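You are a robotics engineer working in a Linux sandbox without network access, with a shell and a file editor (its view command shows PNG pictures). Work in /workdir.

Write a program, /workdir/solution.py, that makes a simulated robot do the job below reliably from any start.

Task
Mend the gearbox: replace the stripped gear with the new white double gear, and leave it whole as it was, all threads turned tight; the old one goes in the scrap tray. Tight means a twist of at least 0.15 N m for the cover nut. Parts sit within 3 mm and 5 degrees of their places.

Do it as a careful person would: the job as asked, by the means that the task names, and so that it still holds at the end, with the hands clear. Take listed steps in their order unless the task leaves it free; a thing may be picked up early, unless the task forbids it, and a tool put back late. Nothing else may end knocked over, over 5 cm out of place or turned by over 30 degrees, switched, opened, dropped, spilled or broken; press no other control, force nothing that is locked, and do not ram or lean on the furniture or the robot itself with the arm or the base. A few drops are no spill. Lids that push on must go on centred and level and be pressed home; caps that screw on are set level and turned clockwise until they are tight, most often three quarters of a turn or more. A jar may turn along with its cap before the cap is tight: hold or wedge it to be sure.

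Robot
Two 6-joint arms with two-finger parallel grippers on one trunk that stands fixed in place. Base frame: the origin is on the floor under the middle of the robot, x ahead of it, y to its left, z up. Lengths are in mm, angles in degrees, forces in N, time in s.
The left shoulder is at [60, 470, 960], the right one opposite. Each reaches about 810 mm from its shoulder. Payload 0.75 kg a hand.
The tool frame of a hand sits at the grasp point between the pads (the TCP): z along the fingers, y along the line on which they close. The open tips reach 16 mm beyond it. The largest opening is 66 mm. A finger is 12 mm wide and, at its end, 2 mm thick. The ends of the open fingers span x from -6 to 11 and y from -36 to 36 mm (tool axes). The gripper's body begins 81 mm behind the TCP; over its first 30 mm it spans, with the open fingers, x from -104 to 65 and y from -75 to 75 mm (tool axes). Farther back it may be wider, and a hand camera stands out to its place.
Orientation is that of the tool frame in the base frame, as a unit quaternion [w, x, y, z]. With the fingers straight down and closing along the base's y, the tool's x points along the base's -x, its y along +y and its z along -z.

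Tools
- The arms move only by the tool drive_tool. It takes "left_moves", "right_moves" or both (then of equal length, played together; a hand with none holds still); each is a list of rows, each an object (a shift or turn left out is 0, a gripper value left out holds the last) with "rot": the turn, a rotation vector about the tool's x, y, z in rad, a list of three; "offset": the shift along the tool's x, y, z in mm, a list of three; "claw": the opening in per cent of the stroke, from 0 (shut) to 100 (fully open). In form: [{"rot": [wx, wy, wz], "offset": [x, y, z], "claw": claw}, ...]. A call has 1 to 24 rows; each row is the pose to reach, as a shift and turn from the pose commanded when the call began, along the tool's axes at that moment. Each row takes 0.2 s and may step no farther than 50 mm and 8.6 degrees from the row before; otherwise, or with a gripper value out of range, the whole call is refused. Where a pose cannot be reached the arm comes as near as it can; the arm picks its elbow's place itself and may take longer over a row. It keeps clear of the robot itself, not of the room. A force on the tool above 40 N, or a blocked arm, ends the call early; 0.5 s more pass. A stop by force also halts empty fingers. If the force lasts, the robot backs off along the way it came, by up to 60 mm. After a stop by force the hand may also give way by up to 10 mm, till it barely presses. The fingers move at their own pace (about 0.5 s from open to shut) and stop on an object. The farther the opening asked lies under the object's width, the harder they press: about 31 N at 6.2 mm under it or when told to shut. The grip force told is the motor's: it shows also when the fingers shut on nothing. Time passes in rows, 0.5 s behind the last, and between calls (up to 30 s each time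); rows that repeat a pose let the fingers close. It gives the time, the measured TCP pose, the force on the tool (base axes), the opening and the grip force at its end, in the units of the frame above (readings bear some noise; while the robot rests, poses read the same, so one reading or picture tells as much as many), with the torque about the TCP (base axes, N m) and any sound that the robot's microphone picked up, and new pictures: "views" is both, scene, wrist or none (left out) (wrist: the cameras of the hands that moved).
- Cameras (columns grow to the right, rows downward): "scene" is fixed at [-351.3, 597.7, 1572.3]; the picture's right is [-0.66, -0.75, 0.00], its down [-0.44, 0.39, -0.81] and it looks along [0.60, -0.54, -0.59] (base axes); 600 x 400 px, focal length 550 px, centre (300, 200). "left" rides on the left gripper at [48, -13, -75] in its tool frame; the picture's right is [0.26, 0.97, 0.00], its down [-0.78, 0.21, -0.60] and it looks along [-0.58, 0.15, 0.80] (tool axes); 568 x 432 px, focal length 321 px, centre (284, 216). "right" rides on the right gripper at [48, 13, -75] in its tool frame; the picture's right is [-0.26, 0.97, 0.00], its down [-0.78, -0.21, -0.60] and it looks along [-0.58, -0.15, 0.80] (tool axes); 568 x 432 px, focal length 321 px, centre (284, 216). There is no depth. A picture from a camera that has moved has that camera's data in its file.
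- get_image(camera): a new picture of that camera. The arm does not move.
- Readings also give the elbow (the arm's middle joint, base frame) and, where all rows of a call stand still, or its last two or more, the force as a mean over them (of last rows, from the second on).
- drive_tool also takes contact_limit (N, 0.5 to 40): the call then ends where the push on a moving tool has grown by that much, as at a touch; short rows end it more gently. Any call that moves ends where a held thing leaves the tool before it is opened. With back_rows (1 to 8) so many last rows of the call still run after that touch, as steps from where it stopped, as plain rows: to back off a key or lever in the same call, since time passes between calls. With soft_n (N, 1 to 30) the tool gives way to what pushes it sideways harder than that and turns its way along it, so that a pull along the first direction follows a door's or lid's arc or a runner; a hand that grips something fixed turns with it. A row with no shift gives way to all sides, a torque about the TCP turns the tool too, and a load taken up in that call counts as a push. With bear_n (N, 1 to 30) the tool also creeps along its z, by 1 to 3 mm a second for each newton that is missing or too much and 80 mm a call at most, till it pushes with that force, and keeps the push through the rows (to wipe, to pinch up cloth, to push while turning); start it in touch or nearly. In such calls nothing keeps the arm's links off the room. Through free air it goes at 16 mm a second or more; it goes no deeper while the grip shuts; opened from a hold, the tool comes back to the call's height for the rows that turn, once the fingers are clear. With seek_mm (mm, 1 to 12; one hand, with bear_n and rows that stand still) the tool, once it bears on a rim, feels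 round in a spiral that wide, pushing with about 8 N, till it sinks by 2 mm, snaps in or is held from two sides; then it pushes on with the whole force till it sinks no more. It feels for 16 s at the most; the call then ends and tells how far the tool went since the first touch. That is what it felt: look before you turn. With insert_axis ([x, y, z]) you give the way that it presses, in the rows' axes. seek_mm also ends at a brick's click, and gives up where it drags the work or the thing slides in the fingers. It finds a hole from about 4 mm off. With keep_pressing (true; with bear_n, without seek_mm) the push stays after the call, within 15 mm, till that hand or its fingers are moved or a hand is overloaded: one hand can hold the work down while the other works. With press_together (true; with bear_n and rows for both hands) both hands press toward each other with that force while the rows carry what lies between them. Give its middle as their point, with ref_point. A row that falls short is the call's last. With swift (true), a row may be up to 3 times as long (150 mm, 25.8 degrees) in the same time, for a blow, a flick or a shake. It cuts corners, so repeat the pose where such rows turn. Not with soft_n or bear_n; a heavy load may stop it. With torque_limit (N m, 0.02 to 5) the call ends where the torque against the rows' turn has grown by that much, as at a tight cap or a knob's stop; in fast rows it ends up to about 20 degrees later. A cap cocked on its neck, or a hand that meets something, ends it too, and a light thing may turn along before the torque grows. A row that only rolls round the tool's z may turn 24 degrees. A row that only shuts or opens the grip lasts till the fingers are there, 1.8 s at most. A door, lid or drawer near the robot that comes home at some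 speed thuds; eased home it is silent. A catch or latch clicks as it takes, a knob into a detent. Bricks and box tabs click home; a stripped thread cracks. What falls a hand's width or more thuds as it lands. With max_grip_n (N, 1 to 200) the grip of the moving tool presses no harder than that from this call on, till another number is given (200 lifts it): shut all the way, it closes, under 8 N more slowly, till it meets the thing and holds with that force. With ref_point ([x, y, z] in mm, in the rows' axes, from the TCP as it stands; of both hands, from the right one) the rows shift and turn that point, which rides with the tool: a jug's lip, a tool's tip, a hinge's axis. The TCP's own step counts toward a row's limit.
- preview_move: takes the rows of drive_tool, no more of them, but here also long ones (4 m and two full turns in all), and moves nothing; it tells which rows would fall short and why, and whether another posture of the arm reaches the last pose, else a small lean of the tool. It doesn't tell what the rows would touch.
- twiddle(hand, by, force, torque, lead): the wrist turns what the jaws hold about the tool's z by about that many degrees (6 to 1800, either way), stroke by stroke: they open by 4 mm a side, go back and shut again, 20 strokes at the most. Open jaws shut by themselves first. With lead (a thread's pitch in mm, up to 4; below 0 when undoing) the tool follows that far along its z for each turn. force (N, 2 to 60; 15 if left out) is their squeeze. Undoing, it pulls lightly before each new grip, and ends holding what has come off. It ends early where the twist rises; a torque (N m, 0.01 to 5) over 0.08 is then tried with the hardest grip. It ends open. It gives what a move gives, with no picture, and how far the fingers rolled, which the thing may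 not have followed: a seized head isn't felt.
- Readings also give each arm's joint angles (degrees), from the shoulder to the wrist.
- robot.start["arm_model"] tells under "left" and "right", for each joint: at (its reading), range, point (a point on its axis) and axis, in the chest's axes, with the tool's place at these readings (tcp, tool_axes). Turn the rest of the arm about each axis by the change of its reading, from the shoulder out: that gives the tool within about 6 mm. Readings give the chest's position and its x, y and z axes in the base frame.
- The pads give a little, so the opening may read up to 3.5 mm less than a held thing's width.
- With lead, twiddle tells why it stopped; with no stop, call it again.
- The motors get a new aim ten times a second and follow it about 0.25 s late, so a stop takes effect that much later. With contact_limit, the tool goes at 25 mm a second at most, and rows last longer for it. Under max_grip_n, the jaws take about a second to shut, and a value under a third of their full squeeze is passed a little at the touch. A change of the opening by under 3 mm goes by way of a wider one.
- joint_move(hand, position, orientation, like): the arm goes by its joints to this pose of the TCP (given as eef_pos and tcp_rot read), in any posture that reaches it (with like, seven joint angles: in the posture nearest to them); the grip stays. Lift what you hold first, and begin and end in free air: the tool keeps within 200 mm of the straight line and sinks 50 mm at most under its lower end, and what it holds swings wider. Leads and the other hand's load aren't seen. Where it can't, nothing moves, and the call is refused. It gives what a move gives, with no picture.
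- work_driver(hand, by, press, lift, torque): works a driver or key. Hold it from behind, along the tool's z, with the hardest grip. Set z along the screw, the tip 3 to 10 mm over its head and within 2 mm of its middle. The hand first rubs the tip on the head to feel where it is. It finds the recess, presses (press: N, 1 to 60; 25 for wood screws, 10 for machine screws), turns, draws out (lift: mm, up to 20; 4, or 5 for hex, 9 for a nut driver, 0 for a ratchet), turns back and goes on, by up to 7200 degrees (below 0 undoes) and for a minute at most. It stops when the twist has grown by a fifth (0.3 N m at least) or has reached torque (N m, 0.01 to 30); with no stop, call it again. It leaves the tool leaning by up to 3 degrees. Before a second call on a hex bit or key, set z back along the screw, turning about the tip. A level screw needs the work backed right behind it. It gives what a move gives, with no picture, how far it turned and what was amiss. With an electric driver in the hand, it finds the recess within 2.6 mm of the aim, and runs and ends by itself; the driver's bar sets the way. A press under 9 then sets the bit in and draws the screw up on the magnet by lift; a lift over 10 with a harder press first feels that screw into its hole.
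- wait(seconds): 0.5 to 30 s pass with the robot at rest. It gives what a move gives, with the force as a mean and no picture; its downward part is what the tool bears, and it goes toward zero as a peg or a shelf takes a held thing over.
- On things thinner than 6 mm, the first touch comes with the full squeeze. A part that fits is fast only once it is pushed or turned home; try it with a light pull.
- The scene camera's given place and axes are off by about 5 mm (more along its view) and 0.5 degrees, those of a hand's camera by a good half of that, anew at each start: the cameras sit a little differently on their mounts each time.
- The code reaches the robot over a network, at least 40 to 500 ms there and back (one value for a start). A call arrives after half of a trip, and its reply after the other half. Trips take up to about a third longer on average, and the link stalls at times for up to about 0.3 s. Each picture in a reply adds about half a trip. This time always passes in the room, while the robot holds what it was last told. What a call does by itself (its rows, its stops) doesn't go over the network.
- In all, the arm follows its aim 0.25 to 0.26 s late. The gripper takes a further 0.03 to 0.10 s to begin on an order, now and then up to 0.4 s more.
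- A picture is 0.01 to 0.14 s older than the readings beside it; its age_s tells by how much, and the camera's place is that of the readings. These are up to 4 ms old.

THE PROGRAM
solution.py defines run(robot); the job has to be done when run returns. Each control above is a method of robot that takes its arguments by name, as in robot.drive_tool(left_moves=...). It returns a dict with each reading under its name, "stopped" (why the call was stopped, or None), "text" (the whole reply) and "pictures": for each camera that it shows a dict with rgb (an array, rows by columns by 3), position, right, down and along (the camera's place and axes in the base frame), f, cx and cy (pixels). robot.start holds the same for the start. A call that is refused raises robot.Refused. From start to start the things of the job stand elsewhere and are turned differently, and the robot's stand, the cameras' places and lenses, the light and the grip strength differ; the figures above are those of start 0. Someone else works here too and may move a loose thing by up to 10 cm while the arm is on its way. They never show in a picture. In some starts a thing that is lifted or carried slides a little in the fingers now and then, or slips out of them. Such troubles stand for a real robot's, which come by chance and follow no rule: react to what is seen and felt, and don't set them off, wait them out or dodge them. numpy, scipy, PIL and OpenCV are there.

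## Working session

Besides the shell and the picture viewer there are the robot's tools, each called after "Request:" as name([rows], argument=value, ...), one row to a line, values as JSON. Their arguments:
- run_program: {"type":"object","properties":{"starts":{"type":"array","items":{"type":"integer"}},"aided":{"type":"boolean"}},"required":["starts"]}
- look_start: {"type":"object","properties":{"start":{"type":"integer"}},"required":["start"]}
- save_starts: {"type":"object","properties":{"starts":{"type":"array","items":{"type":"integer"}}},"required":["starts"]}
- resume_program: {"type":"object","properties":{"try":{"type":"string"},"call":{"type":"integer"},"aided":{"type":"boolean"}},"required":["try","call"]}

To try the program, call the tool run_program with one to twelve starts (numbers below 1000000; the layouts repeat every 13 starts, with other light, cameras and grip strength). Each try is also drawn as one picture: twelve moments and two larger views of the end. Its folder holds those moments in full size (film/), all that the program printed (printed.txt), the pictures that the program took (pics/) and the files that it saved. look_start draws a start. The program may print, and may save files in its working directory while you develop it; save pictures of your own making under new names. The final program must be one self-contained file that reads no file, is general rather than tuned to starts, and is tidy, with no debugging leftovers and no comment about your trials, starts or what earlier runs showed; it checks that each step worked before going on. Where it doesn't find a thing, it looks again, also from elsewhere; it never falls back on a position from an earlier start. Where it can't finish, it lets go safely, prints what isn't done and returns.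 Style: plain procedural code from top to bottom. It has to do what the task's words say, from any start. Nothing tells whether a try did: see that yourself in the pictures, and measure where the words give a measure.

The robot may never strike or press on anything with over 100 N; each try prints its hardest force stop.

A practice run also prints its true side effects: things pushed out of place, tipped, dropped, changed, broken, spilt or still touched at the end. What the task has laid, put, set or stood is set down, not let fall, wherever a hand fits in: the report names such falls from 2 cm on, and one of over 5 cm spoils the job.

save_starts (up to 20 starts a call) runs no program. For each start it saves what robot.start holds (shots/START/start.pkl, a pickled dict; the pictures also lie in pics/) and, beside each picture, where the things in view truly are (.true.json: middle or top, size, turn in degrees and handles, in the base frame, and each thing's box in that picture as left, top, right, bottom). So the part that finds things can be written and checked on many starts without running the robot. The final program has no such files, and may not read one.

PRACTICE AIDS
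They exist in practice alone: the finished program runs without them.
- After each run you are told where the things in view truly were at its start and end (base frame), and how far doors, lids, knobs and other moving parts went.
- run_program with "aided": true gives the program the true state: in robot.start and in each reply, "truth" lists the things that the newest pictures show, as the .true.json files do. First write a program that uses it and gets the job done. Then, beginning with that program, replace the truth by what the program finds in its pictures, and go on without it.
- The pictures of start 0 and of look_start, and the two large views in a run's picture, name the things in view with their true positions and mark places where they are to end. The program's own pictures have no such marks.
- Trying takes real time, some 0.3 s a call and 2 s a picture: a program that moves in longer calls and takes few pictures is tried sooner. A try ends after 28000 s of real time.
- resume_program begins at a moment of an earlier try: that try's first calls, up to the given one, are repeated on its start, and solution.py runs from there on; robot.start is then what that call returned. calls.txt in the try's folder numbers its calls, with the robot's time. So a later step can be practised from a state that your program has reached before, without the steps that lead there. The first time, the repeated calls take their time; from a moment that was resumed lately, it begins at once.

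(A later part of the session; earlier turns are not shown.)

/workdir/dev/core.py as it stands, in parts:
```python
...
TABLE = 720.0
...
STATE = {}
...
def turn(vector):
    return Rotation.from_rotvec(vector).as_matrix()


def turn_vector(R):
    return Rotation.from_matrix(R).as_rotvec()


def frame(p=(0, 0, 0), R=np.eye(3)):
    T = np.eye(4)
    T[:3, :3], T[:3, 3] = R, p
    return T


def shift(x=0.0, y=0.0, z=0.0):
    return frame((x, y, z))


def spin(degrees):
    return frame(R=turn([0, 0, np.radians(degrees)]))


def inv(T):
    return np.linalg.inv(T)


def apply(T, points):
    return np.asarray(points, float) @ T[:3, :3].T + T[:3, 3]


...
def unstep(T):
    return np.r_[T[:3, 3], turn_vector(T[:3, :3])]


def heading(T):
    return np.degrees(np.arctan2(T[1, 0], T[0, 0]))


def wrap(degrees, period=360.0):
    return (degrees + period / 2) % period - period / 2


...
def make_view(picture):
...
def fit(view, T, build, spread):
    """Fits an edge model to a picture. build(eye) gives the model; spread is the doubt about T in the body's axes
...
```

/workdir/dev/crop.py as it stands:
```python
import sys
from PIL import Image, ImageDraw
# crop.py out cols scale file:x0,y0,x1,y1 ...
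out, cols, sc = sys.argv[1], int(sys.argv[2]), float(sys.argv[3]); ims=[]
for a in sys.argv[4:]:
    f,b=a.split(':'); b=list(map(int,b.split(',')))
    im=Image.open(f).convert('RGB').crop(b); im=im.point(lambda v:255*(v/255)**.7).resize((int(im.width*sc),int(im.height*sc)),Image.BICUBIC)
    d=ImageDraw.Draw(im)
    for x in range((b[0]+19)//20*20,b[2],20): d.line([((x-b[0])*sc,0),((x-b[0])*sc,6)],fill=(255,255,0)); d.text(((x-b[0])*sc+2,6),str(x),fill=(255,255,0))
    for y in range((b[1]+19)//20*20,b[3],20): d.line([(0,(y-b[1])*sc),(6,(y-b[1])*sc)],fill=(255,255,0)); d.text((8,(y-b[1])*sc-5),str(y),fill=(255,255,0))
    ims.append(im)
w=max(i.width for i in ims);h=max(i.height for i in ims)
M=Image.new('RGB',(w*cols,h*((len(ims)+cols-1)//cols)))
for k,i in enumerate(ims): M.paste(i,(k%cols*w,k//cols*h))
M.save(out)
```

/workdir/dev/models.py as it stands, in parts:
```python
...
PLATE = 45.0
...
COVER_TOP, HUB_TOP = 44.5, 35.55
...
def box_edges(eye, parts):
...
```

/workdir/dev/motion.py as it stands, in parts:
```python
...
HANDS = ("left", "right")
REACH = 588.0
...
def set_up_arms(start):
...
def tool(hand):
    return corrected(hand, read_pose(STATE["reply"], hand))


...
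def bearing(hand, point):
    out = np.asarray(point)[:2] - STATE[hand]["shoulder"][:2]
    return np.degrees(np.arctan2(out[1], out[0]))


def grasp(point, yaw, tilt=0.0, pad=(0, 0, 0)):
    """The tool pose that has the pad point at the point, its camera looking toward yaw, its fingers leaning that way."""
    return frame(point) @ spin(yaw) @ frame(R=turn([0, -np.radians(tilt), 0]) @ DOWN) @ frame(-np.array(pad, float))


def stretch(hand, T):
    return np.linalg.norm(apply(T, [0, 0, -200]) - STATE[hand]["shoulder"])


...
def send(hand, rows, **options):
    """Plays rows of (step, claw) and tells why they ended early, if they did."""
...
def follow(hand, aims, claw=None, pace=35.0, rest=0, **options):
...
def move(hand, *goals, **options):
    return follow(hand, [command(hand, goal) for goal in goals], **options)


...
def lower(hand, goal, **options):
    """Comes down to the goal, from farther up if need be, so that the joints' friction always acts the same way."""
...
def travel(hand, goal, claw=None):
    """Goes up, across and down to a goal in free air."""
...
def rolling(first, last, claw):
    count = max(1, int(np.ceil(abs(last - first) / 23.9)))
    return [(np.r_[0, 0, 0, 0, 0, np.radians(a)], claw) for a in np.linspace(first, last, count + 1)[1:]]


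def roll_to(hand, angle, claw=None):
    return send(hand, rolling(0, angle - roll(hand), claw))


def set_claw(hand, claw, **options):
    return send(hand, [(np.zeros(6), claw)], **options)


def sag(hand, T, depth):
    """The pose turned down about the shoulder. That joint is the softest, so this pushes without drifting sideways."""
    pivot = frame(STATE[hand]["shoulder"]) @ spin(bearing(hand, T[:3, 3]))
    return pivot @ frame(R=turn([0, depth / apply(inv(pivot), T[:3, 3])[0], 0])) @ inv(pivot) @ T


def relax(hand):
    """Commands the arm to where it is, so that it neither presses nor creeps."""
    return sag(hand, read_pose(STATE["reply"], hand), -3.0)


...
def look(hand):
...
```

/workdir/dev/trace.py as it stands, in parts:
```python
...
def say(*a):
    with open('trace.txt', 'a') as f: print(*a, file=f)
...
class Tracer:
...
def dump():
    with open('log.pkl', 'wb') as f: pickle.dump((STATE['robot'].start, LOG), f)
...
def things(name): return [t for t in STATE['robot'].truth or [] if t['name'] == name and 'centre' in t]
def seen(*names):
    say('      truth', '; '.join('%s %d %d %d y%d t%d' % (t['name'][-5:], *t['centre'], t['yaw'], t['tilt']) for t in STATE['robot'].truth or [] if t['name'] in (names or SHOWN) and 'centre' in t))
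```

```bash
cd /workdir
cat > dev/ex8.py <<'E'
BOX_Z = TABLE + PLATE
PAD = np.array([3.0, 0, 10.5])
def yaw_of(T): return np.degrees(np.arctan2(-T[0, 1], T[1, 1]))
def sight_box(hand, view, spread=(4, 4, 2, 1.2, 1.2, 2)):
    arm = STATE[hand]
    T, share, count = fit(view, STATE["box"], lambda eye: box_edges(eye, STATE["parts"]), spread)
    if share > 0.4:
        pivot = frame(view["tool"][:3, 3]); lean = turn(np.cross(T[:3, 2], [0, 0, 1]))
        T = pivot @ frame(R=lean) @ inv(pivot) @ T
        arm["lean"] = lean @ arm["lean"]; arm["rise"] += BOX_Z - T[2, 3]
        STATE["box"] = shift(T[0, 3], T[1, 3], BOX_Z) @ spin(heading(T))
    say('      box', STATE['box'][:2, 3], '%.1f' % heading(STATE['box']), 'lean', np.degrees(turn_vector(arm['lean'])), 'rise %.1f share %.2f n %d' % (arm['rise'], share, count), 'truth', [(t['centre'][:2], t['yaw'], t['tilt']) for t in things('gearbox frame')])
    return share > 0.4
def on_box(x, z): return apply(STATE['box'], [x, 0, z])
def along_box(hand, point):
    b = bearing(hand, point); return b + wrap(heading(STATE['box']) - b, 180)
def nearer(*points): return min(HANDS, key=lambda h: max(np.hypot(*(p[:2] - STATE[h]['shoulder'][:2])) for p in points))
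def least_tilt(hand, *points):
    for tilt in range(0, 48, 2):
        if all(stretch(hand, grasp(p, bearing(hand, p), tilt, PAD)) <= REACH for p in points): break
    return tilt
def approach(hand, goal, sight, claw):
    travel(hand, shift(z=55) @ goal(), claw); sight((7, 7, 4, 2.5, 2.5, 3))
    lower(hand, shift(z=25) @ goal()); sight()
    for _ in range(3):
        lower(hand, goal()); sight()
        miss = goal()[:3, 3] - tool(hand)[:3, 3]; say('      miss', miss, 'in tool', miss @ tool(hand)[:3, :3], np.degrees(unstep(inv(tool(hand)) @ goal())[3:]))
        if np.hypot(*miss[:2]) < 1.5 and abs(miss[2]) < 2.5: break
def rest(hand):
    travel(hand, grasp([260, 330 if hand == 'left' else -330, 980], 0))
def use(hand):
    other = HANDS[hand == 'left']
    if abs(tool(other)[1, 3]) < 300 or tool(other)[2, 3] < 940: rest(other)
TAKEN = []
def spot(hand, near, radius, yaw=None):
    obst = list(TAKEN)
    for t in STATE['all']:
        if 'size' in t and 'centre' in t:
            P = shift(*t['centre']) @ spin(t['yaw']); a, b = t['size'][:2]
            obst += [apply(P, [u, v, 0])[:2] for u in np.linspace(-a / 2, a / 2, 9) for v in np.linspace(-b / 2, b / 2, 7)]
    obst = np.array(obst); best = None
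    for x in range(290, 560, 10):
        for y in range(-400, 400, 10):
            p = np.array([x, y, TABLE]); pts = [p] if yaw is None else apply(frame(p) @ spin(yaw), [[u, 0, 0] for u in range(-70, 71, 20)])
            if np.hypot(*(p - STATE[hand]['shoulder'])[:2]) > 560 or x < STATE['box'][0, 3] - 70: continue
            if min(np.hypot(*(obst - q[:2]).T).min() for q in pts) < radius: continue
            c = np.hypot(*(p - near)[:2])
            if best is None or c < best[0]: best = c, p, pts
    TAKEN.extend(q[:2] + d for q in best[2] for d in ([15, 0], [-15, 0], [0, 15], [0, -15]))
    return best[1]
def hold(hand, P):
    set_claw(hand, 0); G = inv(tool(hand)) @ P; STATE[hand]['holds'] = G; look(hand); seen()
def lift(hand, height):
    start = tool(hand); aim = relax(hand)
    follow(hand, [sag(hand, aim, -10), sag(hand, shift(z=12) @ aim, -10)], pace=5); look(hand); seen()
    follow(hand, [sag(hand, shift(z=height) @ aim, -10)], pace=10); look(hand); seen()
def set_down(hand, P, claw):
    goal = P @ inv(STATE[hand]['holds'])
    travel(hand, shift(z=40) @ goal); look(hand)
    lower(hand, shift(z=12) @ goal); lower(hand, shift(z=1) @ goal)
    follow(hand, [sag(hand, STATE[hand]['aim'], 8)], pace=4); say('      down at', tool(hand)[:3, 3] - goal[:3, 3]); look(hand)
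    follow(hand, [relax(hand)]); set_claw(hand, claw); look(hand); seen()
    STATE[hand]['holds'] = None
    move(hand, shift(z=45) @ tool(hand), pace=15); look(hand); seen()
def run(robot):
  robot = STATE['robot'] = Tracer(robot); STATE['reply'] = robot.start
  try:
    set_up_arms(robot.start); STATE['all'] = list(robot.truth)
    for h in sorted(HANDS, key=lambda h: tool(h)[1, 3] * (1 if h == 'left' else -1), reverse=True):
        move(h, grasp([300, 170 if h == 'left' else -170, 1060], 0, -15), claw=0)
    for c in ('left', 'right', 'scene'):
        robot.get_image(camera=c); STATE['all'] += robot.truth
    al = {t['name']: t for t in STATE['all'] if 'centre' in t}
    fr = al['gearbox frame']; STATE['box'] = shift(*fr['centre'][:2], BOX_Z) @ spin(fr['yaw'])
    parts = STATE['parts'] = {('nut', 76), ('nut', -76), 'cover', 'middle', 'blue'}
    STATE['parked'] = {}
    for x in (-76, 76):
        h = nearer(on_box(x, 0)); use(h); sight = lambda *s: sight_box(h, look(h), *s)
        approach(h, lambda: grasp(on_box(x, 65.5), along_box(h, on_box(x, 0)), 0, (1, 0, 0)), sight, 55)
        follow(h, [relax(h)]); roll_to(h, 165, 50)
        for k in range(8):
            send(h, [(np.zeros(6), 0)] + rolling(0, -330, 0) + [(rolling(0, -330, 0)[-1][0], 50)])
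            send(h, rolling(0, 330 if k < 7 else 165, 50))
            if k in (3, 7): look(h); seen('gearbox frame', 'cover nut')
        parts.discard(('nut', x)); sight()
        hold(h, frame(on_box(x, 50.5)) @ spin(yaw_of(tool(h)))); lift(h, 30)
        p = spot(h, on_box(x, 0), 45); STATE['parked']['nut', x] = h, frame(p) @ spin(bearing(h, p))
        set_down(h, STATE['parked']['nut', x][1], 55)
    h = nearer(on_box(0, 0)); use(h); sight = lambda *s: sight_box(h, look(h), *s); yaw = along_box(h, on_box(0, 0))
    approach(h, lambda: grasp(on_box(0, 53), along_box(h, on_box(0, 0)), 0, (3, 0, 0)), sight, 100)
    follow(h, [relax(h)]); hold(h, frame(on_box(0, 36.5)) @ spin(yaw_of(tool(h)))); lift(h, 35); parts.discard('cover')
    p = spot(h, on_box(0, 0), 50, yaw); STATE['parked']['cover'] = h, frame(p) @ spin(yaw)
    set_down(h, STATE['parked']['cover'][1], 100)
    h = nearer(on_box(32, 0)); use(h); tilt = least_tilt(h, on_box(32, 65))
    approach(h, lambda: grasp(on_box(32, HUB_TOP - 5), bearing(h, on_box(32, 0)), tilt, PAD), sight, 55)
    follow(h, [relax(h)]); hold(h, frame(on_box(32, 12)) @ spin(yaw_of(tool(h)))); lift(h, 50); parts.discard('blue')
    p = spot(h, on_box(32, 0), 55); STATE['parked']['blue'] = h, frame(p) @ spin(bearing(h, p))
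    set_down(h, STATE['parked']['blue'][1], 55)
    tray = np.array(al['scrap tray']['centre'][:2] + [724.])
    h = nearer(on_box(-6, 0), tray); use(h); tilt = least_tilt(h, on_box(-6, 75), tray + [0, 0, 30]); say('tilt', tilt)
    approach(h, lambda: grasp(on_box(-6, HUB_TOP - 5), bearing(h, on_box(-6, 0)), tilt, PAD), sight, 55)
    follow(h, [relax(h)]); hold(h, frame(on_box(-6, 1)) @ spin(yaw_of(tool(h)))); lift(h, 60); parts.discard('middle')
    set_down(h, frame(tray) @ spin(bearing(h, tray)), 55)
    white = np.array(al['white double gear']['centre'][:2] + [TABLE])
    h = nearer(on_box(-6, 0), white); use(h); tilt = least_tilt(h, on_box(-6, 85), white + [0, 0, 30]); say('tilt', tilt)
    travel(h, grasp(on_box(-6, 95), bearing(h, on_box(-6, 0)), tilt, PAD), 55); sight((7, 7, 4, 2.5, 2.5, 3))
    lower(h, grasp(on_box(-6, 70), bearing(h, on_box(-6, 0)), tilt, PAD)); sight()
    goal = grasp(white + [0, 0, 30], bearing(h, white), tilt, PAD)
    travel(h, shift(z=100) @ goal, 55); look(h); lower(h, shift(z=55) @ goal); look(h); lower(h, shift(z=25) @ goal); look(h); seen()
  finally: dump()
E
cat > dev/mk.sh <<'E'
#!/bin/sh
cd /workdir; cat dev/core.py dev/models.py dev/motion.py dev/trace.py "$@" > solution.py; python -m py_compile solution.py && echo built
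E
chmod +x dev/mk.sh; dev/mk.sh dev/ex8.py
```

```text
built
```

Request:
run_program(starts=[0,3,6], aided=true)

```text
start 0: the program ran to its end; ended at 291 s after 195 calls; force stops 0; side effects: none; picture: runs/012_start0/film.png
truly, at the start (base frame, mm): gearbox frame middle [447.0, 52.0, 769.0], turned -106.0 degrees; pinion middle [459.0, 95.0, 772.0], turned -106.0 degrees; white double gear middle [389.0, -131.0, 737.0], turned 9.0 degrees; blue gear middle [439.0, 22.0, 789.0], turned -106.0 degrees; gearbox cover middle [447.0, 52.0, 806.0], turned -106.0 degrees; cover nut middle [468.0, 125.0, 817.0], turned -106.0 degrees; cover nut middle [427.0, -21.0, 817.0], turned -106.0 degrees; stripped gear middle [450.0, 58.0, 783.0], turned -106.0 degrees; scrap tray top [472.0, 218.0, 724.0], turned -92.0 degrees; scrap tray middle [472.0, 218.0, 734.0], turned -92.0 degrees; test probe middle [604.0, 240.0, 726.0], turned -90.0 degrees; printed wheel middle [622.0, 348.0, 760.0], turned to 0.0 degrees (shut 0.0, open 360.0); long link middle [647.0, 30.0, 728.0], turned -82.0 degrees; red meter lead middle [690.0, 85.0, 726.0]; motor test rig middle [622.0, 420.0, 751.0], turned -90.0 degrees; USB cable middle [712.0, 271.0, 735.0]
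truly, at the end (base frame, mm): gearbox frame middle [448.0, 55.0, 769.0], turned -105.0 degrees; pinion middle [459.0, 97.0, 772.0], turned -107.0 degrees; white double gear middle [389.0, -131.0, 737.0], turned 9.0 degrees; blue gear middle [457.0, 328.0, 732.0], turned -73.0 degrees; gearbox cover middle [404.0, 379.0, 724.0], turned -97.0 degrees; cover nut middle [381.0, 133.0, 727.0], turned -123.0 degrees; cover nut middle [462.0, -91.0, 727.0], turned -94.0 degrees; stripped gear middle [474.0, 218.0, 741.0], turned -86.0 degrees; scrap tray top [472.0, 218.0, 724.0], turned -92.0 degrees; insulated screwdriver middle [594.0, -133.0, 726.0], turned 180.0 degrees; short link middle [639.0, -141.0, 728.0], turned -110.0 degrees; circuit board middle [620.0, -290.0, 726.0], turned -85.0 degrees; long link middle [647.0, 30.0, 728.0], turned -82.0 degrees; scrap tray middle [472.0, 218.0, 734.0], turned -92.0 degrees; red meter lead middle [690.0, 85.0, 726.0]; cross screwdriver middle [730.0, -330.0, 735.0], turned -86.0 degrees
truly, parts that move: printed wheel turns from 0 (shut) to 360 (open) degrees: 0 at the start, 0 to 0 on the way, 0 at the end; speed knob turns from 0 (shut) to 270 (open) degrees: 0 at the start, 0 to 0 on the way, 0 at the end; direction switch turns from -25 (shut) to 25 (open) degrees: -0 at the start, -0 to -0 on the way, -0 at the end

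start 3: the program ran to its end; ended at 265 s after 191 calls; force stops 0; side effects: none; picture: runs/012_start3/film.png
truly, at the start (base frame, mm): gearbox frame middle [434.0, -48.0, 769.0], turned -88.0 degrees; pinion middle [432.0, -4.0, 772.0], turned -88.0 degrees; white double gear middle [311.0, -82.0, 737.0], turned -177.0 degrees; blue gear middle [435.0, -80.0, 789.0], turned -88.0 degrees; gearbox cover middle [434.0, -48.0, 806.0], turned -88.0 degrees; cover nut middle [431.0, 28.0, 817.0], turned -88.0 degrees; cover nut middle [436.0, -124.0, 817.0], turned -88.0 degrees; stripped gear middle [435.0, -42.0, 783.0], turned -88.0 degrees; scrap tray top [321.0, 159.0, 724.0], turned -89.0 degrees; scrap tray middle [321.0, 159.0, 734.0], turned -89.0 degrees; test probe middle [504.0, 140.0, 726.0], turned -90.0 degrees; printed wheel middle [522.0, 248.0, 760.0], turned to 0.0 degrees (shut 0.0, open 360.0); insulated screwdriver middle [494.0, -233.0, 726.0], turned 180.0 degrees; motor test rig middle [522.0, 320.0, 751.0], turned -90.0 degrees; long link middle [547.0, -70.0, 728.0], turned -82.0 degrees; USB cable middle [612.0, 171.0, 735.0]
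truly, at the end (base frame, mm): gearbox frame middle [434.0, -49.0, 769.0], turned -89.0 degrees; pinion middle [433.0, -5.0, 772.0], turned -101.0 degrees; white double gear middle [311.0, -82.0, 737.0], turned -177.0 degrees; gearbox cover middle [369.0, -250.0, 724.0], turned -86.0 degrees; cover nut middle [431.0, 89.0, 727.0], turned -131.0 degrees; cover nut middle [441.0, -189.0, 727.0], turned -98.0 degrees; stripped gear middle [320.0, 160.0, 741.0], turned -80.0 degrees; scrap tray top [321.0, 159.0, 724.0], turned -89.0 degrees; long link middle [547.0, -70.0, 728.0], turned -82.0 degrees; scrap tray middle [321.0, 159.0, 734.0], turned -89.0 degrees; short link middle [539.0, -241.0, 728.0], turned -110.0 degrees; test probe middle [504.0, 140.0, 726.0], turned -90.0 degrees; red meter lead middle [590.0, -15.0, 726.0]; speed knob middle [509.0, 382.0, 752.0], turned to 0.0 degrees (shut 0.0, open 270.0); printed wheel middle [522.0, 248.0, 760.0], turned to 0.0 degrees (shut 0.0, open 360.0); motor test rig middle [522.0, 320.0, 751.0], turned -90.0 degrees
truly, parts that move: printed wheel turns from 0 (shut) to 360 (open) degrees: 0 at the start, 0 to 0 on the way, 0 at the end; speed knob turns from 0 (shut) to 270 (open) degrees: 0 at the start, 0 to 0 on the way, 0 at the end; direction switch turns from -25 (shut) to 25 (open) degrees: -0 at the start, -0 to -0 on the way, -0 at the end; meter dial turns from 0 (shut) to 270 (open) degrees: 0 at the start, 0 to 0 on the way, 0 at the end; space bar slides from 0 (shut) to 2 (open) mm: -0 at the start, -0 to -0 on the way, -0 at the end

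start 6: the program ran to its end; ended at 277 s after 197 calls; force stops 0; side effects: none; picture: runs/012_start6/film.png
truly, at the start (base frame, mm): gearbox frame middle [390.0, 20.0, 769.0], turned -84.0 degrees; pinion middle [385.0, 63.0, 772.0], turned -84.0 degrees; white double gear middle [319.0, -145.0, 737.0], turned 126.0 degrees; blue gear middle [393.0, -12.0, 789.0], turned -84.0 degrees; gearbox cover middle [390.0, 20.0, 806.0], turned -84.0 degrees; cover nut middle [381.0, 95.0, 817.0], turned -84.0 degrees; cover nut middle [398.0, -56.0, 817.0], turned -84.0 degrees; stripped gear middle [390.0, 26.0, 783.0], turned -84.0 degrees; scrap tray top [379.0, 215.0, 724.0], turned -77.0 degrees; scrap tray middle [379.0, 215.0, 734.0], turned -77.0 degrees; test probe middle [504.0, 240.0, 726.0], turned -90.0 degrees; insulated screwdriver middle [494.0, -133.0, 726.0], turned 180.0 degrees; printed wheel middle [522.0, 348.0, 760.0], turned to 0.0 degrees (shut 0.0, open 360.0); long link middle [547.0, 30.0, 728.0], turned -82.0 degrees; short link middle [539.0, -141.0, 728.0], turned -110.0 degrees
truly, at the end (base frame, mm): gearbox frame middle [390.0, 18.0, 769.0], turned -84.0 degrees; pinion middle [385.0, 62.0, 772.0], turned -81.0 degrees; white double gear middle [319.0, -145.0, 737.0], turned 126.0 degrees; blue gear middle [412.0, -187.0, 732.0], turned -98.0 degrees; gearbox cover middle [338.0, 381.0, 724.0], turned -84.0 degrees; cover nut middle [457.0, 132.0, 727.0], turned -112.0 degrees; cover nut middle [435.0, -116.0, 727.0], turned -104.0 degrees; stripped gear middle [379.0, 217.0, 741.0], turned -70.0 degrees; scrap tray top [379.0, 215.0, 724.0], turned -77.0 degrees; insulated screwdriver middle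 [494.0, -133.0, 726.0], turned 180.0 degrees; short link middle [539.0, -141.0, 728.0], turned -110.0 degrees; circuit board middle [520.0, -290.0, 726.0], turned -85.0 degrees; long link middle [547.0, 30.0, 728.0], turned -82.0 degrees; scrap tray middle [379.0, 215.0, 734.0], turned -77.0 degrees; cross screwdriver middle [630.0, -330.0, 735.0], turned -86.0 degrees; red meter lead middle [590.0, 85.0, 726.0]
truly, parts that move: printed wheel turns from 0 (shut) to 360 (open) degrees: 0 at the start, 0 to 0 on the way, 0 at the end; space bar slides from 0 (shut) to 2 (open) mm: -0 at the start, -0 to -0 on the way, -0 at the end; meter dial turns from 0 (shut) to 270 (open) degrees: 0 at the start, 0 to 0 on the way, 0 at the end
```

```bash
cd /workdir; ls runs
```

```text
002_start1
003_start0
004_start4
005_start4
006_start4
008_start4
009_start4
010_start1
010_start4
011_start1
012_start0
012_start3
012_start6
```

```bash
cd /workdir; grep -v "run<\|roll_to" runs/012_start0/trace.txt | cut -c1-200 | sed -n '1,32p;72,190p'
```

```text
  6 t=5 r travel<rest [ 258.8 -328.5  980.1] off [-1.2  1.5  0.1] F [4.1, 2.6, 1.6] -0.02 w 0.0 24.0 roll 34.6  
  7 t=9 l travel<approach [466.6 122.4 894. ] off [-1.1 -1.7  8.5] F [1.7, -2.1, 2.5] 0.03 w 36.0 0.1 roll 65.2  
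      box [445.2  53.6] -109.1 lean [-2.9  2.3  0. ] rise 2.6 share 0.81 n 367 truth [([447.0, 52.0], -106.0, 0)]
  9 t=11 l lower<approach [471.5 125.6 856.4] off [ 0.7 -0.5  9.4] F [1.2, 0.0, 1.3] 0.06 w 36.0 0.1 roll 66.5  
      box [445.   53.9] -109.4 lean [-2.8  2.1 -0. ] rise 1.5 share 0.75 n 358 truth [([447.0, 52.0], -106.0, 0)]
 11 t=12 l lower<approach [472.  123.9 829.9] off [ 2.7 -1.2  8.8] F [2.0, -1.1, 1.8] 0.04 w 36.0 0.0 roll 67.1  
      box [444.2  53.9] -109.6 lean [-2.4  3.1  0. ] rise 1.7 share 0.75 n 333 truth [([447.0, 52.0], -106.0, 0)]
      miss [-2.6  0.7  0.4] in tool [-0.2 -2.7 -0.3] [-1.1 -0.  -0.1]
 13 t=14 l lower<approach [470.1 124.6 829.9] off [ 3.5 -1.2  8.3] F [2.2, -2.1, 2.5] -0.01 w 36.0 0.0 roll 66.7  
      box [444.5  53.6] -109.7 lean [-2.7  2.2  0. ] rise 1.9 share 0.79 n 341 truth [([447.0, 52.0], -106.0, 0)]
      miss [-0.4 -0.4  0.4] in tool [-0.5 -0.2 -0.4] [ 0.8 -0.1 -0. ]
      truth frame 447 52 769 y-106 t0; r nut 468 125 820 y70 t0; r nut 427 -21 817 y-106 t0
      truth frame 448 52 769 y-106 t0; r nut 468 125 823 y-124 t0; r nut 427 -21 817 y-106 t0
      box [441.   53.8] -109.9 lean [-2.   4.7  0.1] rise 0.2 share 0.67 n 142 truth [([448.0, 52.0], -106.0, 0)]
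 36 t=81 l set_claw<hold [470.1 123.7 829.9] off [-0.6 -0.4 -1.5] F [2.2, -3.4, 1.2] 0.03 w 20.4 31.0 roll -0.0  
      truth frame 448 52 769 y-106 t0; inion 459 95 772 y-106 t0;  gear 389 -131 737 y9 t0;  gear 439 21 789 y-106 t0; cover 448 52 806 y-106 t0; r nut 469 125 823 y-121 t0; r nut 427 -21 817 y-106 t0
 38 t=83 l lift<run [468.  125.7 833.8] off [ -4.2   3.8 -21.1] F [-0.9, 0.6, -4.2] -0.02 w 20.4 31.0 roll -0.0  
      truth frame 448 52 769 y-106 t0; inion 459 95 772 y-106 t0;  gear 389 -131 737 y9 t0;  gear 439 21 789 y-106 t0; cover 448 52 806 y-106 t0; r nut 467 127 827 y-121 t1; r nut 427 -21 817 y-106 t0
 40 t=84 l lift<run [468.1 125.4 852.5] off [ -3.9   3.3 -20.4] F [0.1, -0.5, -4.4] -0.07 w 20.4 31.0 roll 0.1  
      truth frame 448 52 769 y-106 t0; inion 459 95 772 y-106 t0;  gear 389 -131 737 y9 t0;  gear 439 21 789 y-106 t0; cover 448 52 806 y-106 t0; r nut 467 127 846 y-121 t1; r nut 427 -21 817 y-106 t0
 42 t=87 l travel<set_down [384.7 128.  773.8] off [ 5.  -1.4  7.7] F [2.3, -2.2, 2.8] 0.03 w 20.4 31.0 roll -4.4  
 44 t=88 l lower<set_down [383.4 127.4 744.8] off [ 5.3 -2.3  6.1] F [1.5, -1.6, 1.6] -0.03 w 20.4 30.6 roll -4.6  
 45 t=89 l lower<set_down [381.5 129.8 735.3] off [ 3.7 -0.7  6. ] F [-6.5, 7.1, 7.1] -0.04 w 20.4 30.6 roll -5.1  
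 46 t=90 l set_down<run [381.6 129.8 735.2] off [ 6.5 -3.6 13.8] F [-4.7, 6.7, 14.2] -0.04 w 20.4 31.3 roll -5.1  
      down at [-1.5  1.6  0.8]
 48 t=92 l set_down<run [381.5 129.8 735.2] off [-1.1  1.  -3. ] F [-2.9, 2.4, 1.3] 0.0 w 20.4 30.8 roll -5.1  
 49 t=93 l set_claw<set_down [383.8 131.4 735.6] off [ 1.2  2.6 -2.6] F [-2.1, 2.7, 0.6] -0.04 w 36.4 0.1 roll -5.0  
      truth frame 448 52 769 y-106 t0; inion 459 95 772 y-106 t0;  gear 389 -131 737 y9 t0;  gear 439 21 789 y-106 t0; cover 448 52 806 y-106 t0; r nut 381 133 727 y-123 t0; r nut 427 -21 817 y-106 t0
 51 t=94 l set_down<run [378.8 135.9 761.9] off [ -1.3   3.8 -12.7] F [2.7, -2.9, -2.3] 0.01 w 36.4 0.2 roll -4.8  
      truth frame 448 52 769 y-106 t0; inion 459 95 772 y-106 t0;  gear 389 -131 737 y9 t0;  gear 439 21 789 y-106 t0; cover 448 52 806 y-106 t0; r nut 381 133 727 y-123 t0; r nut 427 -21 817 y-106 t0
 53 t=98 l travel<rest [255.9 326.  978. ] off [-0.4 -4.7  4. ] F [3.0, -3.1, 2.4] -0.01 w 36.4 0.2 roll -40.4  
 54 t=101 r travel<approach [417.  -16.3 892.3] off [0.3 1.9 6.9] F [1.7, 1.6, 2.4] -0.01 w 36.0 0.0 roll -17.8  
109 t=201 l lower<approach [448.6  49.  817.3] off [ 2.6 -2.4  8.5] F [0.8, 0.6, 2.6] 0.0 w 65.6 0.0 roll 58.4  
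      box [451.   53.5] -107.3 lean [-2.5  2.2  0. ] rise 2.3 share 0.64 n 245 truth [([449.0, 54.0], -104.0, 0)]
      miss [1.5 1.7 0.4] in tool [ 2.1  0.9 -0.4] [ 0.1 -0.1 -0.4]
111 t=204 l lower<approach [449.1  50.6 815.1] off [ 1.6 -2.5  5.6] F [1.4, -3.5, 1.7] -0.02 w 65.6 0.0 roll 58.4  
      box [450.8  54. ] -107.3 lean [-2.5  2.2  0. ] rise 2.2 share 0.65 n 246 truth [([449.0, 54.0], -104.0, 0)]
      miss [0.8 0.5 3. ] in tool [ 0.7  0.6 -3. ] [-0.3 -0.  -0.1]
114 t=206 l set_claw<hold [450.   50.5 817.5] off [ 0.4  0.5 -0.5] F [-3.7, 5.1, 0.4] -0.04 w 42.8 30.4 roll 58.4  
      truth frame 449 54 769 y-104 t0; inion 459 96 772 y-104 t0;  gear 389 -131 737 y9 t0;  gear 441 23 789 y-104 t0; cover 449 53 806 y-104 t0; r nut 381 133 727 y-123 t0; r nut 462 -91 727 y-94 t0;
116 t=208 l lift<run [449.7  51.3 824.1] off [ -2.3   2.9 -18.4] F [2.1, -2.6, -2.9] 0.02 w 42.8 30.4 roll 58.4  
      truth frame 449 54 769 y-104 t0; inion 459 96 772 y-104 t0;  gear 389 -131 737 y9 t0;  gear 441 23 789 y-104 t0; cover 449 54 813 y-104 t1; r nut 381 133 727 y-123 t0; r nut 462 -91 727 y-94 t0;
118 t=210 l lift<run [448.   52.5 840.7] off [ -3.7   3.8 -24.8] F [0.4, 0.5, -5.0] 0.03 w 42.8 31.0 roll 58.5  
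      truth frame 449 54 769 y-104 t0; inion 459 96 772 y-104 t0;  gear 389 -131 737 y9 t0;  gear 441 23 789 y-104 t0; cover 447 56 830 y-104 t1; r nut 381 133 727 y-123 t0; r nut 462 -91 727 y-94 t0;
120 t=214 l travel<set_down [398.9 376.2 777.6] off [ 1.  -2.7  7.2] F [2.5, 0.2, 1.4] 0.06 w 42.8 30.9 roll 80.9  
122 t=215 l lower<set_down [396.2 378.  745.3] off [-2.3 -1.2  4.5] F [-5.8, 1.8, 1.4] -0.01 w 42.8 31.6 roll 79.9  
123 t=216 l lower<set_down [401.8 375.7 740.7] off [-0.  -2.   8.2] F [-9.3, 4.2, 14.5] -0.03 w 42.8 31.1 roll 79.7  
124 t=218 l set_down<run [403.6 374.8 739.3] off [ 6.9 -4.2 14.7] F [-7.1, 3.4, 23.9] 0.01 w 42.8 30.8 roll 79.2  
      down at [ 4.1 -1.7  3.3]
126 t=219 l set_down<run [403.4 374.6 739.4] off [-2.   0.3 -2.9] F [-0.8, 1.4, -0.5] -0.04 w 42.8 31.1 roll 79.5  
127 t=220 l set_claw<set_down [403.4 373.6 739.7] off [-2.  -0.7 -2.6] F [0.2, 0.5, -2.4] -0.04 w 65.6 0.1 roll 79.4  
      truth frame 449 54 769 y-104 t0; inion 459 96 772 y-104 t0;  gear 389 -131 737 y9 t0;  gear 441 23 789 y-104 t0; cover 404 379 724 y-97 t0; r nut 381 133 727 y-123 t0; r nut 462 -91 727 y-94 t0;
129 t=221 l set_down<run [401.2 374.  770.8] off [-2.2 -1.6 -5.7] F [3.4, -1.0, -4.3] -0.01 w 65.6 0.0 roll 80.8  
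      truth frame 449 54 769 y-104 t0; inion 459 96 772 y-104 t0;  gear 389 -131 737 y9 t0;  gear 441 23 789 y-104 t0; cover 404 379 724 y-97 t0; r nut 381 133 727 y-123 t0; r nut 462 -91 727 y-94 t0;
131 t=223 l travel<approach [396.8 375.7 886.4] off [ -4.4  -0.3 -10.4] F [-0.6, -0.4, -3.1] -0.04 w 65.6 0.0 roll 83.3  
133 t=228 l travel<approach [441.5  25.3 860.7] off [-1.3  1.6  7.6] F [1.8, -1.2, 3.0] 0.02 w 35.6 0.0 roll -1.9  
      box [450.9  52.8] -107.0 lean [-2.7  3.   0. ] rise 2.2 share 0.87 n 129 truth [([449.0, 54.0], -104.0, 0)]
135 t=229 l lower<approach [443.3  23.4 825.2] off [-1.   4.5  1.7] F [-8.8, 9.7, 1.1] 0.06 w 35.6 0.1 roll -1.8  
      box [451.5  52.7] -107.2 lean [-2.6  2.8  0. ] rise 2.0 share 0.83 n 114 truth [([449.0, 54.0], -104.0, 0)]
137 t=231 l lower<approach [446.4  18.7 808.4] off [1.9 2.9 3.8] F [-3.5, 4.5, 1.5] -0.01 w 35.6 0.2 roll -1.9  
      box [451.5  52.7] -107.3 lean [-2.5  3.   0. ] rise 1.8 share 0.86 n 101 truth [([449.0, 54.0], -104.0, 0)]
      miss [-3.   1.8 -1.9] in tool [ 3.4 -1.1  1.7] [ 0.2 -0.1 -0.2]
139 t=233 l lower<approach [443.8  18.6 803.9] off [2.3 1.  1.5] F [3.6, -4.0, 7.5] 0.04 w 36.0 0.6 roll -2.2  
      box [451.7  52.5] -107.3 lean [-2.7  2.8  0. ] rise 2.1 share 0.83 n 100 truth [([449.0, 54.0], -104.0, 0)]
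      miss [-0.1  1.6  2.1] in tool [ 1.2  0.9 -2.2] [-0.2 -0.   0.1]
141 t=235 l lower<approach [443.1  19.7 804.9] off [1.7 0.5 0.1] F [4.3, -5.1, 1.0] 0.0 w 35.6 0.1 roll -2.2  
      box [451.5  52.9] -107.5 lean [-2.4  2.9  0. ] rise 2.1 share 0.84 n 99 truth [([449.0, 54.0], -104.0, 0)]
      miss [0.2 1.  1.4] in tool [ 0.5  0.8 -1.4] [ 0.   0.1 -0. ]
144 t=237 l set_claw<hold [443.6  19.8 805.2] off [-0.   0.7 -2.7] F [-8.0, 9.6, 0.1] -0.01 w 16.8 31.3 roll -2.2  
      truth frame 449 54 769 y-104 t0; inion 460 97 772 y-104 t0;  gear 389 -131 737 y9 t0;  gear 441 23 790 y-106 t0; cover 404 379 724 y-97 t0; r nut 381 133 727 y-123 t0; r nut 462 -91 727 y-94 t0;
146 t=239 l lift<run [442.3  20.3 808.1] off [ -3.3   2.9 -22.1] F [-0.1, -2.4, -6.3] 0.02 w 16.8 31.5 roll -2.2  
      truth frame 448 54 769 y-105 t0; inion 459 97 772 y-105 t0;  gear 389 -131 737 y9 t0;  gear 440 24 793 y-106 t0; cover 404 379 724 y-97 t0; r nut 381 133 727 y-123 t0; r nut 462 -91 727 y-94 t0;
148 t=241 l lift<run [441.9  20.9 842. ] off [ -3.3   3.  -26.2] F [-1.7, 0.8, -4.4] 0.02 w 16.8 30.2 roll -1.8  
      truth frame 448 55 769 y-105 t0; inion 459 97 772 y-106 t0;  gear 389 -131 737 y9 t0;  gear 439 24 828 y-107 t0; cover 404 379 724 y-97 t0; r nut 381 133 727 y-123 t0; r nut 462 -91 727 y-94 t0;
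150 t=245 l travel<set_down [465.5 323.7 794.3] off [ 4.4 -4.5  6.2] F [2.0, -1.1, 2.3] 0.01 w 16.8 31.1 roll -4.9  
152 t=246 l lower<set_down [461.6 327.7 759.6] off [ 3.2 -5.4  5.6] F [1.8, -2.5, 1.9] 0.04 w 16.8 31.0 roll -6.1  
153 t=247 l lower<set_down [460.6 329.9 749.5] off [ 0.9 -4.1  5.9] F [-2.9, 1.1, 5.1] -0.01 w 16.8 30.6 roll -7.3  
154 t=249 l set_down<run [461.1 330.3 748.8] off [ 5.4 -5.1 13.2] F [-6.9, 2.2, 14.9] -0.02 w 16.8 30.8 roll -7.1  
      down at [-1.7  1.7  0.6]
156 t=250 l set_down<run [460.6 329.6 748.7] off [-1.9 -0.2 -3.1] F [2.8, -0.3, 0.0] -0.02 w 16.8 30.8 roll -6.5  
157 t=251 l set_claw<set_down [460.6 329.6 748.9] off [-1.9 -0.2 -2.9] F [2.9, 0.1, -1.0] -0.02 w 36.0 0.0 roll -6.5  
      truth frame 448 55 769 y-105 t0; inion 459 97 772 y-106 t0;  gear 389 -131 737 y9 t0;  gear 457 328 732 y-73 t0; cover 404 379 724 y-97 t0; r nut 381 133 727 y-123 t0; r nut 462 -91 727 y-94 t0;
159 t=253 l set_down<run [453.1 333.2 775.3] off [ -6.6  -0.5 -12.7] F [1.6, -0.2, -3.8] -0.05 w 36.0 0.2 roll -5.8  
      truth frame 448 55 769 y-105 t0; inion 459 97 772 y-106 t0;  gear 389 -131 737 y9 t0;  gear 457 328 732 y-73 t0; cover 404 379 724 y-97 t0; r nut 381 133 727 y-123 t0; r nut 462 -91 727 y-94 t0;
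tilt 0
161 t=257 l travel<approach [456.4  59.8 863. ] off [ 2.  -0.8  7.8] F [2.3, -1.6, 2.2] 0.02 w 36.0 0.0 roll -1.6  
      box [448.3  54.5] -108.1 lean [-2.7  2.7  0. ] rise 2.1 share 0.89 n 128 truth [([448.0, 55.0], -105.0, 0)]
163 t=258 l lower<approach [455.2  57.5 832.7] off [ 5.  -1.4  9.4] F [2.8, -1.3, 2.2] 0.01 w 36.0 0.0 roll -2.0  
      box [448.5  54.2] -108.3 lean [-2.8  2.5  0. ] rise 1.7 share 0.82 n 128 truth [([448.0, 55.0], -105.0, 0)]
165 t=260 l lower<approach [452.1  58.1 805.6] off [ 4.6 -1.   9. ] F [2.4, -1.8, 2.2] 0.05 w 36.0 0.0 roll -2.0  
      box [448.6  54.4] -108.6 lean [-2.7  2.4  0. ] rise 1.9 share 0.89 n 111 truth [([448.0, 55.0], -105.0, 0)]
      miss [ 0.5 -0.2  0.2] in tool [-0.5  0.2 -0.2] [ 0.1  0.2 -0.3]
168 t=262 l set_claw<hold [452.4  57.5 808.1] off [-0.3 -0.  -0.7] F [-7.4, 7.4, 0.2] 0.01 w 16.8 31.1 roll -2.0  
      truth frame 448 55 769 y-105 t0; inion 459 97 772 y-107 t0;  gear 389 -131 737 y9 t0;  gear 457 328 732 y-73 t0; cover 404 379 724 y-97 t0; r nut 381 133 727 y-123 t0; r nut 462 -91 727 y-94 t0;
170 t=264 l lift<run [451.9  57.8 813.8] off [ -2.7   2.6 -19.3] F [-0.5, 0.0, -4.6] -0.01 w 16.8 30.9 roll -2.0  
      truth frame 448 55 769 y-105 t0; inion 459 97 772 y-107 t0;  gear 389 -131 737 y9 t0;  gear 457 328 732 y-73 t0; cover 404 379 724 y-97 t0; r nut 381 133 727 y-123 t0; r nut 462 -91 727 y-94 t0;
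172 t=266 l lift<run [451.1  58.6 856.3] off [ -2.9   2.8 -24.8] F [-0.1, 0.6, -3.9] -0.01 w 16.8 31.1 roll -1.8  
      truth frame 448 55 769 y-105 t0; inion 459 97 772 y-107 t0;  gear 389 -131 737 y9 t0;  gear 457 328 732 y-73 t0; cover 404 379 724 y-97 t0; r nut 381 133 727 y-123 t0; r nut 462 -91 727 y-94 t0;
174 t=269 l travel<set_down [474.1 214.4 806.6] off [ 4.2 -2.6  9.5] F [1.2, -0.9, 1.8] 0.02 w 16.8 31.2 roll -3.5  
176 t=270 l lower<set_down [473.5 216.5 776.7] off [ 3.2 -2.1  8.1] F [0.7, -0.8, 1.8] 0.01 w 16.8 31.6 roll -4.3  
177 t=271 l lower<set_down [474.6 215.7 767.5] off [ 3.3 -2.4  8.5] F [0.9, 1.2, 5.0] -0.01 w 16.8 30.8 roll -4.6  
178 t=272 l set_down<run [475.8 215.7 766.4] off [ 7.4 -4.1 15.4] F [2.2, -1.5, 11.9] 0.04 w 16.8 30.9 roll -4.9  
      down at [ 1.3 -0.3  0.3]
180 t=273 l set_down<run [475.7 215.6 766.4] off [-1.1  0.5 -3. ] F [-3.3, 1.9, 0.7] -0.03 w 16.8 30.6 roll -4.8  
181 t=274 l set_claw<set_down [475.8 216.2 766.6] off [-1.   1.1 -2.8] F [0.0, 0.9, 0.0] 0.0 w 36.0 0.1 roll -4.8  
      truth frame 448 55 769 y-105 t0; inion 459 97 772 y-107 t0;  gear 389 -131 737 y9 t0;  gear 457 328 732 y-73 t0; cover 404 379 724 y-97 t0; r nut 381 133 727 y-123 t0; r nut 462 -91 727 y-94 t0;
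183 t=276 l set_down<run [469.9 219.7 786. ] off [ -2.6   1.1 -17.1] F [2.9, -2.9, -3.5] 0.01 w 36.0 0.1 roll -4.2  
      truth frame 448 55 769 y-105 t0; inion 459 97 772 y-107 t0;  gear 389 -131 737 y9 t0;  gear 457 328 732 y-73 t0; cover 404 379 724 y-97 t0; r nut 381 133 727 y-123 t0; r nut 462 -91 727 y-94 t0;
185 t=280 l travel<rest [258.9 330.1 975.2] off [ 2.2 -2.3  3.7] F [3.4, -2.2, 1.9] 0.0 w 36.0 0.1 roll -39.2  
tilt 24
186 t=283 r travel<run [453.   53.5 877.4] off [ 1.2 -2.2  8. ] F [1.8, 1.1, 2.5] -0.05 w 36.4 0.1 roll 1.9  
      box [446.5  59.8] -103.5 lean [1.2 2.2 0. ] rise 1.1 share 0.96 n 72 truth [([448.0, 55.0], -105.0, 0)]
188 t=285 r lower<run [446.4  63.8 840.6] off [ 0.6 -2.8  2.9] F [-7.2, -9.1, 0.5] -0.01 w 36.4 0.1 roll 1.7  
      box [446.3  59.4] -103.6 lean [ 0.9  2.4 -0. ] rise 0.8 share 0.94 n 80 truth [([448.0, 55.0], -105.0, 0)]
190 t=288 r travel<run [ 388.5 -127.2  865.2] off [1.2 2.1 7.2] F [0.2, 0.5, 2.1] -0.02 w 36.4 0.1 roll 2.8  
192 t=290 r lower<run [ 389.1 -130.3  814.8] off [2.3 3.9 6.2] F [0.9, 0.7, 2.5] -0.01 w 36.4 0.1 roll 8.1  
194 t=291 r lower<run [ 388.7 -131.3  787.1] off [3.1 4.7 7.5] F [2.1, 0.7, 1.8] -0.06 w 36.4 0.0 roll 10.4  
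      truth frame 448 55 769 y-105 t0; inion 459 97 772 y-107 t0;  gear 389 -131 737 y9 t0;  gear 457 328 732 y-73 t0; cover 404 379 724 y-97 t0; r nut 381 133 727 y-123 t0; r nut 462 -91 727 y-94 t0;
```

```bash
cd /workdir; cat > dev/logs.py <<'E'
import pickle, glob, sys
def load(run):
    return pickle.load(open(f'/workdir/runs/{run}/log.pkl', 'rb'))
def shots(run):
    start, log = load(run)
    return {n: e for e in log for n in [e[0]] if e[1] == 'get_image'}
class Replay:
    def __init__(s, r): s.r = r; s.n = 0
    def get_image(s, camera): return s.r
def view_of(e):
    """restores STATE as it was at that picture and returns (hand, view)"""
    n, name, kw, r, st, last = e
    import copy
    STATE.update(copy.deepcopy(st)); STATE['reply'] = last; STATE['robot'] = Replay(r)
    h = kw['camera']
    return h, (look(h) if h != 'scene' else make_view(r['pictures'][h]))
def truth_of(e, name): return [t for t in e[3]['truth'] if t['name'] == name and 'centre' in t]
E
python - <<'E'
import sys; sys.path.insert(0,'dev')
from logs import *
from PIL import Image
import numpy as np
S=shots('012_start0'); print(list(S))
def sheet(ns,path,cols=3):
    ims=[S[n][3]['pictures'][S[n][2]['camera']]['rgb'] for n in ns]
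    M=np.zeros((432*((len(ims)+cols-1)//cols),568*cols,3),np.uint8)
    for k,i in enumerate(ims): M[k//cols*432:k//cols*432+i.shape[0],k%cols*568:k%cols*568+568]=i[:,:568]
    Image.fromarray(M).save(path)
sheet([41,119,130,134,149,160,166,173,195],'/tmp/a.png')
E
```

```text
[3, 4, 5, 8, 10, 12, 14, 25, 34, 35, 37, 39, 41, 43, 47, 50, 52, 55, 57, 59, 61, 63, 74, 83, 84, 86, 88, 90, 92, 96, 99, 101, 104, 106, 108, 110, 112, 115, 117, 119, 121, 125, 128, 130, 134, 136, 138, 140, 142, 145, 147, 149, 151, 155, 158, 160, 162, 164, 166, 169, 171, 173, 175, 179, 182, 184, 187, 189, 191, 193, 195]
```

View /tmp/a.png

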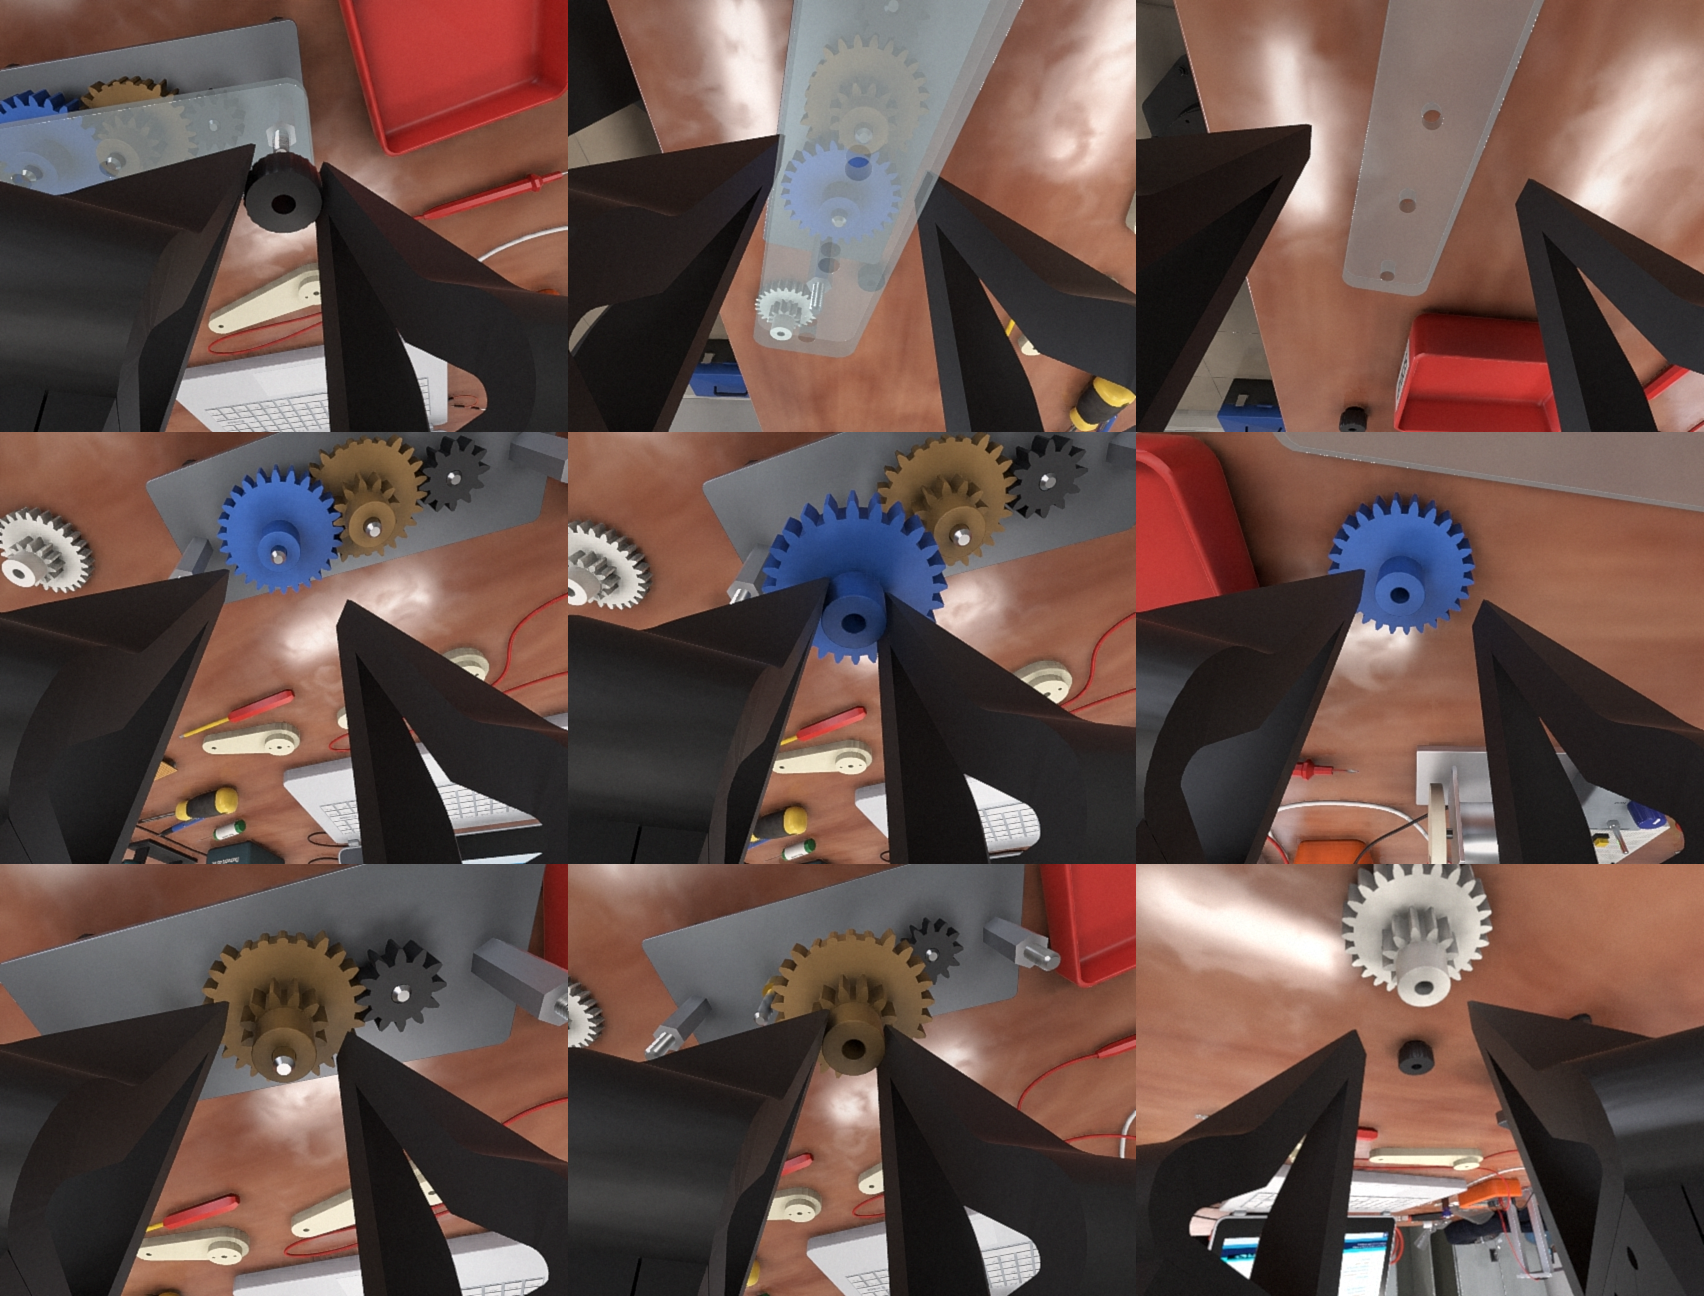

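```bash
cd /workdir; ls runs/012_start0/pics | grep png | tr '\n' ' ' | cut -c1-300; P=runs/012_start0/pics; Q=runs/012_start6/pics; ls $Q | grep png | tail -8; python dev/crop.py /tmp/a.png 2 2.4 $P/189_right.png:100,0,450,200 $P/173_left.png:200,0,550,200 $Q/191_right.png:100,0,450,200 $P/128_left.png:150,60,500,330 2>&1 | tail -1
```

```text
000_left.png 000_right.png 000_scene.png 003_left.png 004_right.png 005_scene.png 009_left.png 011_left.png 013_left.png 016_left.png 031_left.png 044_left.png 045_left.png 047_left.png 050_left.png 052_left.png 054_left.png 059_left.png 062_left.png 065_left.png 069_right.png 071_right.png 073_righ
211_left.png
214_left.png
216_left.png
219_right.png
221_right.png
224_right.png
226_right.png
228_right.png
FileNotFoundError: [Errno 2] No such file or directory: 'runs/012_start0/pics/189_right.png'
```

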